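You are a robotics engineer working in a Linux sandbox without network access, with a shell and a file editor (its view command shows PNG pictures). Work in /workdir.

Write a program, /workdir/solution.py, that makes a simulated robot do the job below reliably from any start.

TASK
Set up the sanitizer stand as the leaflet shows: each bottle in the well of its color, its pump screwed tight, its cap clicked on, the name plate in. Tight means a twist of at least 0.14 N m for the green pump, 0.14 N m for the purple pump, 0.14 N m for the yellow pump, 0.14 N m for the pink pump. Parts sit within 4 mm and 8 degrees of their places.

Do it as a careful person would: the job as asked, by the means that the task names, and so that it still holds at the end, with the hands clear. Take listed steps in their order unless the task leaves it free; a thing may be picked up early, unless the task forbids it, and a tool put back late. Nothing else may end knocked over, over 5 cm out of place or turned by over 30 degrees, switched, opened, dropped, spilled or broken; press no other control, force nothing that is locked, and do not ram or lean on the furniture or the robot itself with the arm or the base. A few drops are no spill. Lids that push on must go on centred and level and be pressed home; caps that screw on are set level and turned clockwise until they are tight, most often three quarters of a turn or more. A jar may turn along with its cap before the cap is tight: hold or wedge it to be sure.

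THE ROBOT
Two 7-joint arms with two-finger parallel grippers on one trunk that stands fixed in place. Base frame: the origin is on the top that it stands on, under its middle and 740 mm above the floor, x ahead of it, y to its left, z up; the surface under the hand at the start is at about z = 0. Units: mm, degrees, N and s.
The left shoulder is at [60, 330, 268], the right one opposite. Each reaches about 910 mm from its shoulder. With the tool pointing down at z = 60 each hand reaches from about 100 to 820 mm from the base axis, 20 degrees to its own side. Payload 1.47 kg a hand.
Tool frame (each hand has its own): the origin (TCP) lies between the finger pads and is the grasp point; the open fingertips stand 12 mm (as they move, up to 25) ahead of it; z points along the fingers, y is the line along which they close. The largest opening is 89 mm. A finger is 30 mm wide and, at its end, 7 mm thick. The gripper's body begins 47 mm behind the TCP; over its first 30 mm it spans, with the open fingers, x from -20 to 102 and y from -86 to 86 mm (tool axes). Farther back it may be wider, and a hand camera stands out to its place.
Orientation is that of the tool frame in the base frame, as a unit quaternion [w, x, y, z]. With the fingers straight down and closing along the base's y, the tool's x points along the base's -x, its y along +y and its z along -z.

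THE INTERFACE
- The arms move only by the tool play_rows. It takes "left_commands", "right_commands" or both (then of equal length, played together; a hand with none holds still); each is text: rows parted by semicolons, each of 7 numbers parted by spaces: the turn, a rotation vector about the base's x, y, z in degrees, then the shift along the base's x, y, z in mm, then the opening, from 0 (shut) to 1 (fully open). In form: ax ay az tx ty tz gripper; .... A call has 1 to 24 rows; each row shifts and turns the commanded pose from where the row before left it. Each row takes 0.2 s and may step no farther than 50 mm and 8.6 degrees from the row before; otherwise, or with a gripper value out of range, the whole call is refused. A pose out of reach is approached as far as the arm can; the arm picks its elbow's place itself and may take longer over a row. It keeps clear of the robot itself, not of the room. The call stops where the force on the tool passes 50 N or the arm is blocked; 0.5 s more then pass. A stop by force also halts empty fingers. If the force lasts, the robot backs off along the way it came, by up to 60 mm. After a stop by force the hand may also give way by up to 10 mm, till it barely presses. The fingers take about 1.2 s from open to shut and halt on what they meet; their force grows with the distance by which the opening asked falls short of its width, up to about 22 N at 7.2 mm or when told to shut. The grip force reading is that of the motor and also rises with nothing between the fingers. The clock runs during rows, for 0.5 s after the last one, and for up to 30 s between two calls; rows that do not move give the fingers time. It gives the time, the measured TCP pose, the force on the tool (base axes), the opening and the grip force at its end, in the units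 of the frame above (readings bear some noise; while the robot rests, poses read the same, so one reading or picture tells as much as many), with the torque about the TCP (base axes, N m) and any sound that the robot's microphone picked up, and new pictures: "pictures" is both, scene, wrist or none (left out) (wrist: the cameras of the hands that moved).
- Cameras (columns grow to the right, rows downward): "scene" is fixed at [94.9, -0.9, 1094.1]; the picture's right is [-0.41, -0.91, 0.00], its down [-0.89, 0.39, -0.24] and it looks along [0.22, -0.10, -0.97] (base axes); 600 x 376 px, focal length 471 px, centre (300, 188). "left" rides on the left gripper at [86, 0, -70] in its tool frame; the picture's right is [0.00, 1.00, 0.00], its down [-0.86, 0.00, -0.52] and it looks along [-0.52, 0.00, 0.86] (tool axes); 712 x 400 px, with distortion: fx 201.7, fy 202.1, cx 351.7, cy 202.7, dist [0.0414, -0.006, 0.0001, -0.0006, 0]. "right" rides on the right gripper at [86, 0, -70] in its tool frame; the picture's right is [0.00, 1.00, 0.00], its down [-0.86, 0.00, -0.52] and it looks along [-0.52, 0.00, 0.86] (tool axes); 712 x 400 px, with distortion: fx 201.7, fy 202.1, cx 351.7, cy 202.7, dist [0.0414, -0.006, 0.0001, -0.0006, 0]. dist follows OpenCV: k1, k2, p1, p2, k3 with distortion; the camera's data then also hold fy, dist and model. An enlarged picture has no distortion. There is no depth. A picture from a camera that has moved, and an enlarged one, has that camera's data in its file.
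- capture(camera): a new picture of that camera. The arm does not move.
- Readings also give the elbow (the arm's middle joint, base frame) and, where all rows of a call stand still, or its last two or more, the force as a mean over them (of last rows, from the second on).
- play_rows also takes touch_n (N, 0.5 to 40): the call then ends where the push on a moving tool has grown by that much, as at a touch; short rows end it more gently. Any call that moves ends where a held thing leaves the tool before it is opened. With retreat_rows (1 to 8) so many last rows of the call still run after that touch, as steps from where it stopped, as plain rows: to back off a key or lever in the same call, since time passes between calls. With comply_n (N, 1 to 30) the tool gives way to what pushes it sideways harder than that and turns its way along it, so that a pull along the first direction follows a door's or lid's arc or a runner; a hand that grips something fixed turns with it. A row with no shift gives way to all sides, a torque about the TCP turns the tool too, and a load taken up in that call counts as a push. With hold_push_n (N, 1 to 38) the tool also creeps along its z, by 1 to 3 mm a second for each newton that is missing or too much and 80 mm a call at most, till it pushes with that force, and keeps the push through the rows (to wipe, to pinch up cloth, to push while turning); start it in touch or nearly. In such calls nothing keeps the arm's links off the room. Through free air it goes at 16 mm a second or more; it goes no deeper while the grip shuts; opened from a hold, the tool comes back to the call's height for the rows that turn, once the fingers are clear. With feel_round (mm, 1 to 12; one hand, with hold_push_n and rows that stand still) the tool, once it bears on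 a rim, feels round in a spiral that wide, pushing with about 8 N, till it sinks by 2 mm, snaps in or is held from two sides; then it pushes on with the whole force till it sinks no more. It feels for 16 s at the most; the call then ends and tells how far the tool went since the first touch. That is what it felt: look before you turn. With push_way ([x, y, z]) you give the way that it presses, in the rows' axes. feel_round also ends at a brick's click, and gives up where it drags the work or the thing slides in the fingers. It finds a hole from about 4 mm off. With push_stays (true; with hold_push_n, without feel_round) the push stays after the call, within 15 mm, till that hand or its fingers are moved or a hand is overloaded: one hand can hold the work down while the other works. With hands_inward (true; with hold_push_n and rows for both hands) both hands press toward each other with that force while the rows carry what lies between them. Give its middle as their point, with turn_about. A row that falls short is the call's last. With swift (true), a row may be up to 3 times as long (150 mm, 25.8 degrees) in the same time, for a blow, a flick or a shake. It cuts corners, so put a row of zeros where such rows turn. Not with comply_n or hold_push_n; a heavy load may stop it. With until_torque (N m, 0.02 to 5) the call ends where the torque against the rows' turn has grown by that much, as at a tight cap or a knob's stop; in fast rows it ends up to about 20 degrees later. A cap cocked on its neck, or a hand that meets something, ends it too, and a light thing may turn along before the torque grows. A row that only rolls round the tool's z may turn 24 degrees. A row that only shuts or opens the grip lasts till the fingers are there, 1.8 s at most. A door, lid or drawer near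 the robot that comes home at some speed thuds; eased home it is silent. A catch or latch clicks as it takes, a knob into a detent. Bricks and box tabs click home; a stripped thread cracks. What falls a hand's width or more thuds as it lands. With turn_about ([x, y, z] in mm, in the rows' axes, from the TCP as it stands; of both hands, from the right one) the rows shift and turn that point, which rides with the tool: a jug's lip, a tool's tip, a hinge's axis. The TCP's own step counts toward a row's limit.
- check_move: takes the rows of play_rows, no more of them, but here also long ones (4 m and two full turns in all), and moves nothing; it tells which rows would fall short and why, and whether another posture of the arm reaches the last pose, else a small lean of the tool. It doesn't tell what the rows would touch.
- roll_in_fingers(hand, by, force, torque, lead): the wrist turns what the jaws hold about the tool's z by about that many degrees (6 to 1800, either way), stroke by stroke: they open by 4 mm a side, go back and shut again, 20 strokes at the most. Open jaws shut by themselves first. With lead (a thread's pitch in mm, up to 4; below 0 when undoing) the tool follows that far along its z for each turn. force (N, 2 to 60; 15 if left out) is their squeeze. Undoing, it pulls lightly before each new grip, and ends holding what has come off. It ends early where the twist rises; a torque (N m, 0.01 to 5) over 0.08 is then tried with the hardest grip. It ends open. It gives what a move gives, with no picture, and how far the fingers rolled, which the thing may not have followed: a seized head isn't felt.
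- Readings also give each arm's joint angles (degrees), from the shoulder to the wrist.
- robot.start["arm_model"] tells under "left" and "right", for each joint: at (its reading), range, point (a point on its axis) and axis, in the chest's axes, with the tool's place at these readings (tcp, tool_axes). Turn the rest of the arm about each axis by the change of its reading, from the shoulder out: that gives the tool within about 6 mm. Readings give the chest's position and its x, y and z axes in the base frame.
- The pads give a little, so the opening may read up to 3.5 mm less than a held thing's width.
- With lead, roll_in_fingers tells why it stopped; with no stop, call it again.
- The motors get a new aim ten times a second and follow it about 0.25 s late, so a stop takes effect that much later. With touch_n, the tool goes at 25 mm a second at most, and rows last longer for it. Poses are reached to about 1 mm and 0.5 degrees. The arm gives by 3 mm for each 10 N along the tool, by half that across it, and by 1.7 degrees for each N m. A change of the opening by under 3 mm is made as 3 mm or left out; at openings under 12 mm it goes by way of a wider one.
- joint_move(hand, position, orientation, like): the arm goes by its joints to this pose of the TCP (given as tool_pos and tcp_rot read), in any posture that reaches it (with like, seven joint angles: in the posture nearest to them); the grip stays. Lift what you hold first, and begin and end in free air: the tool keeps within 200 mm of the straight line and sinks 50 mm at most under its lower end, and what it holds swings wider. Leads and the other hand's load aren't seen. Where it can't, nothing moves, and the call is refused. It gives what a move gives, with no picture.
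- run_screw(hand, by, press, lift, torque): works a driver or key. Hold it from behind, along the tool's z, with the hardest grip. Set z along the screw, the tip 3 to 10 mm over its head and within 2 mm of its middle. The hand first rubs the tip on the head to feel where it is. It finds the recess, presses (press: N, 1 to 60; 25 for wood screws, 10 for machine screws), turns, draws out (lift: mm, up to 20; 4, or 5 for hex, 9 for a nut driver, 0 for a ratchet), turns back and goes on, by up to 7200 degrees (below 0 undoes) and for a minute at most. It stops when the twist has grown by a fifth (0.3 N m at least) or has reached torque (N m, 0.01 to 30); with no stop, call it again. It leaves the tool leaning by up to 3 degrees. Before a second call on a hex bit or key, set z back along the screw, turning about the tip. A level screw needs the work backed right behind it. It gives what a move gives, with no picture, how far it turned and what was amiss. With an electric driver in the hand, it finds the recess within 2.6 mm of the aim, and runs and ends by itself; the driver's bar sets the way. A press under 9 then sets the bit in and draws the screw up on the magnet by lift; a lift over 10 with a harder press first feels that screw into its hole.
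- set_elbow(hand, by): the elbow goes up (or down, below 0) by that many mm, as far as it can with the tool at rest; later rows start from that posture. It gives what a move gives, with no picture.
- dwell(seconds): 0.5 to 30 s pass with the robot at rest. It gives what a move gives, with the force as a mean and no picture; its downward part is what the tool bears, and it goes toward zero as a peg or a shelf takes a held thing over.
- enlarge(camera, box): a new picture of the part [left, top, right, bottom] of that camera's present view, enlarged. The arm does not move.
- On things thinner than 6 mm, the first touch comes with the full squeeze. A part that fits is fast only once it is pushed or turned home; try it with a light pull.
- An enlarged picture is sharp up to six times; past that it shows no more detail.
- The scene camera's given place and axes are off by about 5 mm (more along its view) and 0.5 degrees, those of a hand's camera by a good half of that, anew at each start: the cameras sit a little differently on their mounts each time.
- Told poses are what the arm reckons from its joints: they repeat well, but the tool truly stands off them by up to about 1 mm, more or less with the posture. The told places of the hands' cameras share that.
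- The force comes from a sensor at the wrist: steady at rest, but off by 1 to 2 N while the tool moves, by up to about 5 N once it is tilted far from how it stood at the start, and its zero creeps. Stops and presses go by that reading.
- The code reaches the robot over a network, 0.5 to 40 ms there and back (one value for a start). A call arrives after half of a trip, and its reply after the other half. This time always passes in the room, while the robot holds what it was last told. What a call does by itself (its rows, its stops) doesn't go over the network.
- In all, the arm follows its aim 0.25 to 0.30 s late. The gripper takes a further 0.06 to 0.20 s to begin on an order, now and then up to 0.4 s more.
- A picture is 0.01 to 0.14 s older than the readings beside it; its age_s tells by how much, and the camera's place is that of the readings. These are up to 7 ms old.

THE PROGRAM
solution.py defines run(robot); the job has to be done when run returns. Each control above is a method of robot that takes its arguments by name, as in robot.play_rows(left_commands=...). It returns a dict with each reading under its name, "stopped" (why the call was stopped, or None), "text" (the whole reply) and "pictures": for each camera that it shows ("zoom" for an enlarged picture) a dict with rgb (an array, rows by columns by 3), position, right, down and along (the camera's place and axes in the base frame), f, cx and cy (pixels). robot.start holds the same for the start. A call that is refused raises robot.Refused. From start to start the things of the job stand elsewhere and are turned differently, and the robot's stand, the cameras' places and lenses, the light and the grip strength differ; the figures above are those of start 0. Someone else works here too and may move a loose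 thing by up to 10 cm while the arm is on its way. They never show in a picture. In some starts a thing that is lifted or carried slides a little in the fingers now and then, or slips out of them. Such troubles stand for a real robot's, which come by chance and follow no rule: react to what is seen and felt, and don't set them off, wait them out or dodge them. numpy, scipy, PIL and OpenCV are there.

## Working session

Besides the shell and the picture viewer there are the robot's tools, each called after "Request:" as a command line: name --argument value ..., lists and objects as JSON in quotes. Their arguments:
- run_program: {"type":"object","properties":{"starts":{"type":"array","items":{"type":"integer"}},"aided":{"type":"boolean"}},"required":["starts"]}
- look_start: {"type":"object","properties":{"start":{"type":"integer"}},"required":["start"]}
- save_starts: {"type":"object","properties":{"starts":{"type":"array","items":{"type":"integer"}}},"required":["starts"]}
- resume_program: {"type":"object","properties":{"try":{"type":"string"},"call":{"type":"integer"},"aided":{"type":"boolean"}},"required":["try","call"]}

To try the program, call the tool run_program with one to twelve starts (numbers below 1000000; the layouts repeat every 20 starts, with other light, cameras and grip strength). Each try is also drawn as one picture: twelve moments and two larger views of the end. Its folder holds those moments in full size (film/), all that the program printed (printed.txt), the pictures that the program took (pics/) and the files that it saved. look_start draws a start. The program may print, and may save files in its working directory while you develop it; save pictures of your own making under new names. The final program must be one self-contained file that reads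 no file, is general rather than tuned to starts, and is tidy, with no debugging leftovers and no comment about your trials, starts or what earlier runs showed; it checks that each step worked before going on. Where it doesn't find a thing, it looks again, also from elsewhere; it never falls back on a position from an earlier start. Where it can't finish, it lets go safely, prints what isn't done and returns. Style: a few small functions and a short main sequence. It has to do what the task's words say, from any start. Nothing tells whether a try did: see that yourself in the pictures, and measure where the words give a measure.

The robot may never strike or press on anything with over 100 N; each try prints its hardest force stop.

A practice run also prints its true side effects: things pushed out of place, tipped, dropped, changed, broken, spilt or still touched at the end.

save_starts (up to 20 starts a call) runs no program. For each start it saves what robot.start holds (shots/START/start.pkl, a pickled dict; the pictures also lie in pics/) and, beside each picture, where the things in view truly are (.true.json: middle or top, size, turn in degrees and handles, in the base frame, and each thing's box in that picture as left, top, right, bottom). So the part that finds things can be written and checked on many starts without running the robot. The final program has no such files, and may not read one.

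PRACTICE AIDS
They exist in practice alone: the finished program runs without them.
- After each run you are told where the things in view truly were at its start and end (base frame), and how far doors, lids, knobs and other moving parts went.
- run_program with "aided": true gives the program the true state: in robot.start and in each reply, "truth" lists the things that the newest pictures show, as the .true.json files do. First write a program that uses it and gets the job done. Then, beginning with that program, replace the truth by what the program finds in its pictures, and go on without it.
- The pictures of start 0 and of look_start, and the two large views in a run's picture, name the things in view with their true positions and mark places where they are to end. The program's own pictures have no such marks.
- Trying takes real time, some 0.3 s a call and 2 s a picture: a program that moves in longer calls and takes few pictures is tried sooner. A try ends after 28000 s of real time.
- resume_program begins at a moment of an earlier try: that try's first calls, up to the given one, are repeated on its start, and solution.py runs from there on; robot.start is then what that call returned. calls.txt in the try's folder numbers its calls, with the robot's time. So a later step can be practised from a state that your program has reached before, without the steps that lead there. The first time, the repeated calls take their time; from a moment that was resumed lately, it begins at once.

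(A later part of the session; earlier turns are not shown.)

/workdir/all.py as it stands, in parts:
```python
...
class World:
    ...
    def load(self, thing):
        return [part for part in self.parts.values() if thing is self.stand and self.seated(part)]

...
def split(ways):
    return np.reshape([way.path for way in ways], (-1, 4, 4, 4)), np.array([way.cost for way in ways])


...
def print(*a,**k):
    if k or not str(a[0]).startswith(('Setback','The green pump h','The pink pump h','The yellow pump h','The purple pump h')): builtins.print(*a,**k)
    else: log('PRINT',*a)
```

View /workdir/v/m.png

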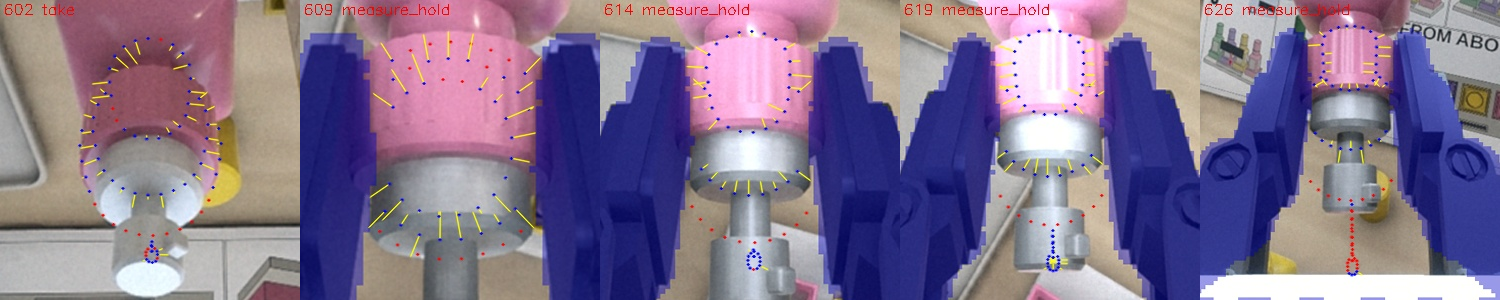

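```bash
cd /workdir && grep -H " fit \(check\|take\|measure_hold\|aim\|review\)" runs/02[78]_*/log.txt | sed 's/runs.//; s/.log.txt//; s/_start/:/' | awk '{for(i=1;i<=NF;i++) if($i=="q"){ if($(i+1)<0.5 && $(i+3)>=15) print $(i+1),$1,$3,$4,$5,$(i+3)}}' | sort -n | head -60 | column -c 200; ./F 028_start13 349 362 365 368 371
```

```text
bash: column: command not found
```

View /workdir/v/m.png

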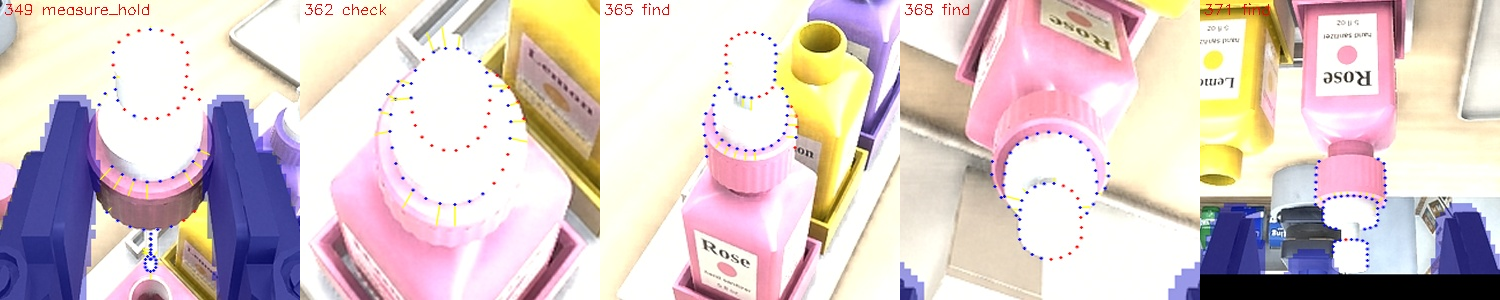

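```bash
cd /workdir && grep -H " fit \(check\|take\|measure_hold\|aim\|review\)" runs/02[78]_*/log.txt | sed 's/runs.0//; s/.log.txt//; s/_start/:/; s/measure_//' | awk '{for(i=1;i<=NF;i++) if($i=="q"){ if($(i+1)<0.45 && $(i+3)>=15) print $(i+1),$1,$3,$4,$5,$(i+3)}}' | sort -n | head -48 | paste - - - ; cat > /tmp/d7.py <<'E'
import glob,pickle,cv2,numpy as np
for d in sorted(glob.glob('/workdir/runs/02[78]_*')):
    r={'left':[],'right':[]}
    for f in glob.glob(d+'/p[0-9]*.pkl')[::2]:
        x,name,_,_=pickle.load(open(f,'rb')); im=cv2.imdecode(x['rgb'],1); r[name].append(((im.min(2)>245).mean(),im.mean()))
    print(d[-11:],*[f"{k[0]} sat med {np.median(np.array(v)[:,0]):.2f} max {np.max(np.array(v)[:,0]):.2f} mean {np.median(np.array(v)[:,1]):.0f} |" for k,v in r.items()])
E
python3 /tmp/d7.py
```

```text
0.13 28:13:637 check pink bottle 175	0.14 28:13:417 hold green pump 83	0.20 28:13:609 hold pink pump 51
0.20 28:13:626 hold pink pump 74	0.21 28:13:422 hold green pump 88	0.23 28:13:637 check purple bottle 130
0.26 28:13:362 check pink pump 49	0.28 28:13:619 hold pink pump 66	0.28 28:13:637 check yellow bottle 87
0.31 28:13:637 check purple pump 84	0.34 28:1:724 check teal plate 38	0.36 28:13:614 hold pink pump 59
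0.36 28:13:637 check yellow pump 90	0.37 28:13:271 hold purple pump 58	0.37 28:13:283 check purple pump 48
0.38 27:0:631 check teal plate 38	0.38 28:13:602 take pink pump 82	0.38 28:1:717 check teal plate 38
0.39 27:2:175 aim stand q 58	0.39 27:6:552 check teal plate 18	0.39 28:13:637 review stand q 1029
0.40 28:13:349 hold pink pump 65	0.41 27:7:543 check teal plate 41	0.42 27:18:146 hold green pump 33
0.42 28:4:396 hold yellow pump 35		
/027_start0 l sat med 0.00 max 0.06 mean 126 | r sat med 0.01 max 0.11 mean 152 |
027_start10 l sat med 0.00 max 0.00 mean 108 | r sat med 0.00 max 0.01 mean 110 |
027_start11 l sat med 0.00 max 0.06 mean 128 | r sat med 0.00 max 0.03 mean 118 |
027_start12 l sat med 0.00 max 0.07 mean 131 | r sat med 0.00 max 0.06 mean 119 |
027_start15 l sat med 0.00 max 0.19 mean 145 | r sat med 0.00 max 0.04 mean 139 |
027_start18 l sat med 0.00 max 0.05 mean 154 | r sat med 0.00 max 0.04 mean 131 |
/027_start2 l sat med 0.00 max 0.07 mean 148 | r sat med 0.00 max 0.16 mean 137 |
/027_start3 l sat med 0.00 max 0.03 mean 122 | r sat med 0.00 max 0.07 mean 115 |
/027_start6 l sat med 0.00 max 0.29 mean 131 | r sat med 0.00 max 0.05 mean 132 |
/027_start7 l sat med 0.00 max 0.00 mean 109 | r sat med 0.00 max 0.04 mean 133 |
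/028_start1 l sat med 0.00 max 0.03 mean 140 | r sat med 0.00 max 0.03 mean 124 |
028_start13 l sat med 0.00 max 0.00 mean 139 | r sat med 0.31 max 0.88 mean 208 |
028_start17 l sat med 0.00 max 0.26 mean 149 | r sat med 0.00 max 0.03 mean 136 |
/028_start4 l sat med 0.00 max 0.06 mean 137 | r sat med 0.00 max 0.09 mean 140 |
/028_start8 l sat med 0.00 max 0.05 mean 136 | r sat med 0.00 max 0.03 mean 122 |
```

```bash
cd /workdir && cat > /tmp/d7.py <<'E'
import glob,pickle,cv2,numpy as np
d='/workdir/runs/028_start13'; o=[]
for n in sorted(int(f.split('/p')[-1][:-4]) for f in glob.glob(d+'/p[0-9]*.pkl')):
    x,name,_,_=pickle.load(open(f'{d}/p{n}.pkl','rb')); im=cv2.imdecode(x['rgb'],1)
    if name=='right' and n<60: o.append(f'{n}:{im.mean():.0f}')
print(*o)
s=pickle.load(open(d+'/start.pkl','rb')); ims=[cv2.resize(s['pictures'][k]['rgb'],(480,270)) for k in('left','right','scene')]
for n in (11,12,13):
    try: ims.append(cv2.resize(cv2.imdecode(pickle.load(open(f'{d}/p{n}.pkl','rb'))[0]['rgb'],1),(480,270)))
    except: ims.append(ims[0]*0)
cv2.imwrite('/workdir/v/m.png',np.vstack([np.hstack(ims[:3]),np.hstack(ims[3:])])[...,::-1])
print(*[ '%s:%.0f/%.0f'%(f.split('/')[-2],*[pickle.load(open(f,'rb'))['pictures'][k]['rgb'].mean() for k in('left','right')]) for f in sorted(glob.glob('/workdir/shots/*/start.pkl'))])
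E
python3 /tmp/d7.py
```

```text
4:189 5:224 6:227 10:224 11:207 12:216 14:209 15:214 16:207 20:203 21:198 22:199 42:223 44:225
0:126/149 1:141/126 10:119/119 11:126/129 12:140/123 13:161/206 14:139/110 15:161/141 16:134/125 17:169/130 18:160/124 19:146/131 2:146/146 3:125/127 4:136/142 5:130/115 6:132/137 7:116/120 8:139/131 9:135/117
```

View /workdir/v/m.png

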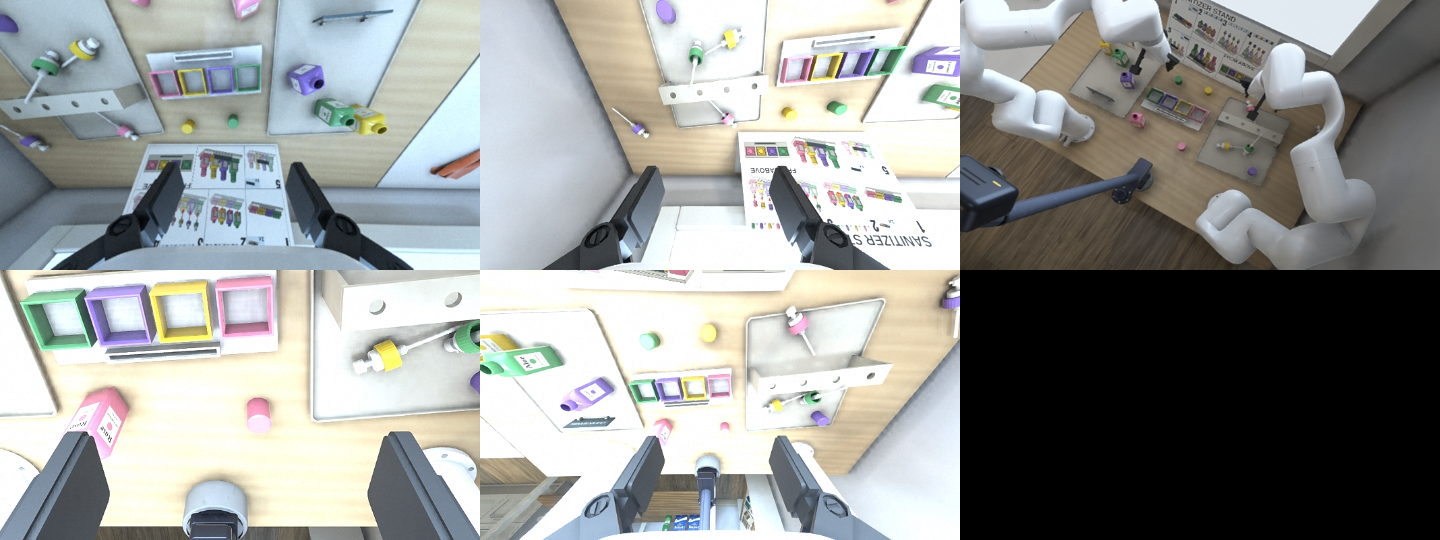

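Request:
save_starts --starts '[100,101,102,103,104,105,106,107,108,109,110,111,112,113,114,115,116,117,118,119]'

```text
shots/100: start.pkl, pics/000_scene.true.json, pics/000_right.true.json, pics/000_left.true.json
shots/101: start.pkl, pics/000_scene.true.json, pics/000_right.true.json, pics/000_left.true.json
shots/102: start.pkl, pics/000_scene.true.json, pics/000_right.true.json, pics/000_left.true.json
shots/103: start.pkl, pics/000_scene.true.json, pics/000_right.true.json, pics/000_left.true.json
shots/104: start.pkl, pics/000_scene.true.json, pics/000_right.true.json, pics/000_left.true.json
shots/105: start.pkl, pics/000_scene.true.json, pics/000_right.true.json, pics/000_left.true.json
shots/106: start.pkl, pics/000_scene.true.json, pics/000_right.true.json, pics/000_left.true.json
shots/107: start.pkl, pics/000_scene.true.json, pics/000_right.true.json, pics/000_left.true.json
shots/108: start.pkl, pics/000_scene.true.json, pics/000_right.true.json, pics/000_left.true.json
shots/109: start.pkl, pics/000_scene.true.json, pics/000_right.true.json, pics/000_left.true.json
shots/110: start.pkl, pics/000_scene.true.json, pics/000_right.true.json, pics/000_left.true.json
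shots/111: start.pkl, pics/000_scene.true.json, pics/000_right.true.json, pics/000_left.true.json
shots/112: start.pkl, pics/000_scene.true.json, pics/000_right.true.json, pics/000_left.true.json
shots/113: start.pkl, pics/000_scene.true.json, pics/000_right.true.json, pics/000_left.true.json
shots/114: start.pkl, pics/000_scene.true.json, pics/000_right.true.json, pics/000_left.true.json
shots/115: start.pkl, pics/000_scene.true.json, pics/000_right.true.json, pics/000_left.true.json
shots/116: start.pkl, pics/000_scene.true.json, pics/000_right.true.json, pics/000_left.true.json
shots/117: start.pkl, pics/000_scene.true.json, pics/000_right.true.json, pics/000_left.true.json
shots/118: start.pkl, pics/000_scene.true.json, pics/000_right.true.json, pics/000_left.true.json
shots/119: start.pkl, pics/000_scene.true.json, pics/000_right.true.json, pics/000_left.true.json
```

Request:
save_starts --starts '[120,121,122,123,124,125,126,127,128,129,130,131,132,133,134,135,136,137,138,139]'

```text
shots/120: start.pkl, pics/000_scene.true.json, pics/000_right.true.json, pics/000_left.true.json
shots/121: start.pkl, pics/000_scene.true.json, pics/000_right.true.json, pics/000_left.true.json
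shots/122: start.pkl, pics/000_scene.true.json, pics/000_right.true.json, pics/000_left.true.json
shots/123: start.pkl, pics/000_scene.true.json, pics/000_right.true.json, pics/000_left.true.json
shots/124: start.pkl, pics/000_scene.true.json, pics/000_right.true.json, pics/000_left.true.json
shots/125: start.pkl, pics/000_scene.true.json, pics/000_right.true.json, pics/000_left.true.json
shots/126: start.pkl, pics/000_scene.true.json, pics/000_right.true.json, pics/000_left.true.json
shots/127: start.pkl, pics/000_scene.true.json, pics/000_right.true.json, pics/000_left.true.json
shots/128: start.pkl, pics/000_scene.true.json, pics/000_right.true.json, pics/000_left.true.json
shots/129: start.pkl, pics/000_scene.true.json, pics/000_right.true.json, pics/000_left.true.json
shots/130: start.pkl, pics/000_scene.true.json, pics/000_right.true.json, pics/000_left.true.json
shots/131: start.pkl, pics/000_scene.true.json, pics/000_right.true.json, pics/000_left.true.json
shots/132: start.pkl, pics/000_scene.true.json, pics/000_right.true.json, pics/000_left.true.json
shots/133: start.pkl, pics/000_scene.true.json, pics/000_right.true.json, pics/000_left.true.json
shots/134: start.pkl, pics/000_scene.true.json, pics/000_right.true.json, pics/000_left.true.json
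shots/135: start.pkl, pics/000_scene.true.json, pics/000_right.true.json, pics/000_left.true.json
shots/136: start.pkl, pics/000_scene.true.json, pics/000_right.true.json, pics/000_left.true.json
shots/137: start.pkl, pics/000_scene.true.json, pics/000_right.true.json, pics/000_left.true.json
shots/138: start.pkl, pics/000_scene.true.json, pics/000_right.true.json, pics/000_left.true.json
shots/139: start.pkl, pics/000_scene.true.json, pics/000_right.true.json, pics/000_left.true.json
```

Request:
save_starts --starts '[140,141,142,143,144,145,146,147,148,149,150,151,152,153,154,155,156,157,158,159]'

```text
shots/140: start.pkl, pics/000_scene.true.json, pics/000_right.true.json, pics/000_left.true.json
shots/141: start.pkl, pics/000_scene.true.json, pics/000_right.true.json, pics/000_left.true.json
shots/142: start.pkl, pics/000_scene.true.json, pics/000_right.true.json, pics/000_left.true.json
shots/143: start.pkl, pics/000_scene.true.json, pics/000_right.true.json, pics/000_left.true.json
shots/144: start.pkl, pics/000_scene.true.json, pics/000_right.true.json, pics/000_left.true.json
shots/145: start.pkl, pics/000_scene.true.json, pics/000_right.true.json, pics/000_left.true.json
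shots/146: start.pkl, pics/000_scene.true.json, pics/000_right.true.json, pics/000_left.true.json
shots/147: start.pkl, pics/000_scene.true.json, pics/000_right.true.json, pics/000_left.true.json
shots/148: start.pkl, pics/000_scene.true.json, pics/000_right.true.json, pics/000_left.true.json
shots/149: start.pkl, pics/000_scene.true.json, pics/000_right.true.json, pics/000_left.true.json
shots/150: start.pkl, pics/000_scene.true.json, pics/000_right.true.json, pics/000_left.true.json
shots/151: start.pkl, pics/000_scene.true.json, pics/000_right.true.json, pics/000_left.true.json
shots/152: start.pkl, pics/000_scene.true.json, pics/000_right.true.json, pics/000_left.true.json
shots/153: start.pkl, pics/000_scene.true.json, pics/000_right.true.json, pics/000_left.true.json
shots/154: start.pkl, pics/000_scene.true.json, pics/000_right.true.json, pics/000_left.true.json
shots/155: start.pkl, pics/000_scene.true.json, pics/000_right.true.json, pics/000_left.true.json
shots/156: start.pkl, pics/000_scene.true.json, pics/000_right.true.json, pics/000_left.true.json
shots/157: start.pkl, pics/000_scene.true.json, pics/000_right.true.json, pics/000_left.true.json
shots/158: start.pkl, pics/000_scene.true.json, pics/000_right.true.json, pics/000_left.true.json
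shots/159: start.pkl, pics/000_scene.true.json, pics/000_right.true.json, pics/000_left.true.json
```

```bash
cd /workdir && cat > /tmp/d7.py <<'E'
import glob,pickle,cv2,numpy as np
R=[]
for f in sorted(glob.glob('/workdir/shots/*/start.pkl')):
    s=pickle.load(open(f,'rb'))
    for k in('left','right'):
        im=s['pictures'][k]['rgb']; R.append((im.mean(),f.split('/')[-2]+k[0],im,im.mean((0,1))))
R.sort(key=lambda r:r[0]); print(*['%s:%.0f'%(r[1],r[0]) for r in R[:6]+R[-12:]])
C=sorted(R,key=lambda r:r[3][0]/r[3][2]); print(*['%s:%.2f'%(r[1],r[3][0]/r[3][2]) for r in C[:4]+C[-4:]])
ims=[cv2.resize(r[2],(356,200),interpolation=cv2.INTER_AREA) for r in R[:2]+C[:1]+C[-1:]+R[-4:]]
cv2.imwrite('/workdir/v/m.png',np.vstack([np.hstack(ims[:4]),np.hstack(ims[4:])])[...,::-1])
E
python3 /tmp/d7.py
```

```text
143r:105 106r:106 119r:108 107r:108 14r:110 153r:110 13l:161 104l:161 15l:161 144l:162 107l:162 140l:162 159l:165 109l:166 17l:169 150l:169 127l:170 13r:206
13l:0.88 13r:1.01 148r:1.06 158r:1.06 143r:1.35 1r:1.38 118l:1.40 116r:1.42
```

View /workdir/v/m.png

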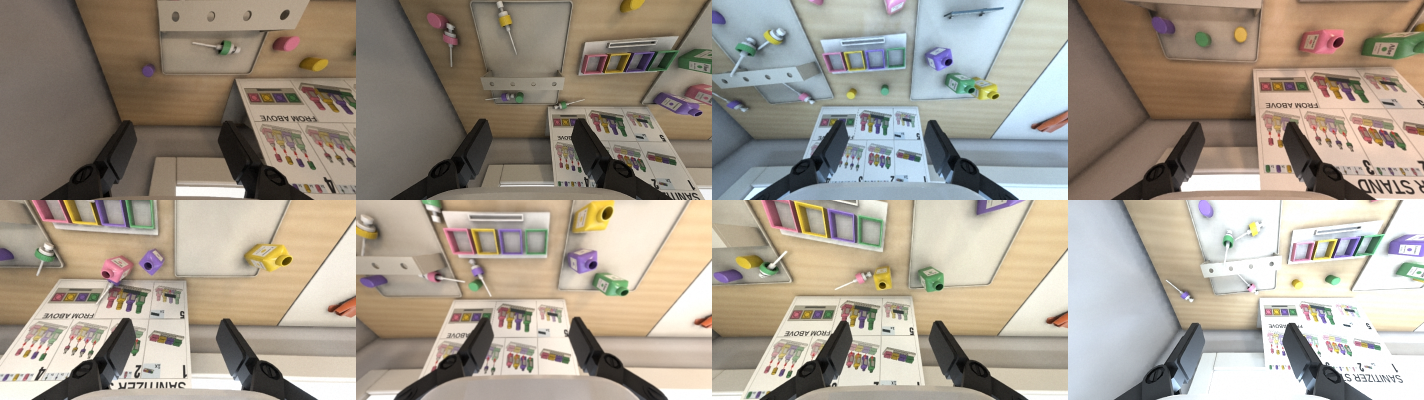

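```bash
cd /workdir && python3 - <<'E'
import cv2,numpy as np,glob
fs=['runs/028_start1/f0724plate.jpg','runs/028_start1/f0717plate.jpg','runs/027_start0/f0631plate.jpg','runs/027_start2/f0175stand.jpg']
for r in ('028_start4','028_start8','028_start17'): fs+=sorted(glob.glob(f'runs/{r}/f*plate.jpg'))[-2:]
ims=[cv2.imread(f) for f in fs]
cv2.imwrite('v/m.png',np.vstack([np.hstack(ims[:5]),np.hstack(ims[5:])]))
E
for r in 4 8 17; do grep "fit find teal" runs/028_start$r/log.txt | tail -1 | sed 's/  */ /g'; done
```

```text
699 fit find teal plate q 0.95 n 106 [ 0.1 -0. 0. 0. 0. -1.6] at [419.4 453.9 5.3] err [-0. -0.2 -1.1] tilt 90
921 fit find teal plate q 0.80 n 46 [-0.1 0.6 -0.1 0.2 0.1 0.5] at [207.7 410.1 -23. ] err [-13.3 -1.7 -18.7] tilt 111
961 fit find teal plate q 0.70 n 88 [ 0.9 -0.3 -0.3 -0.9 -0.9 -0.6] at [165.7 134.4 11.4] err [ 0.7 0.9 -2.3] tilt 100
```

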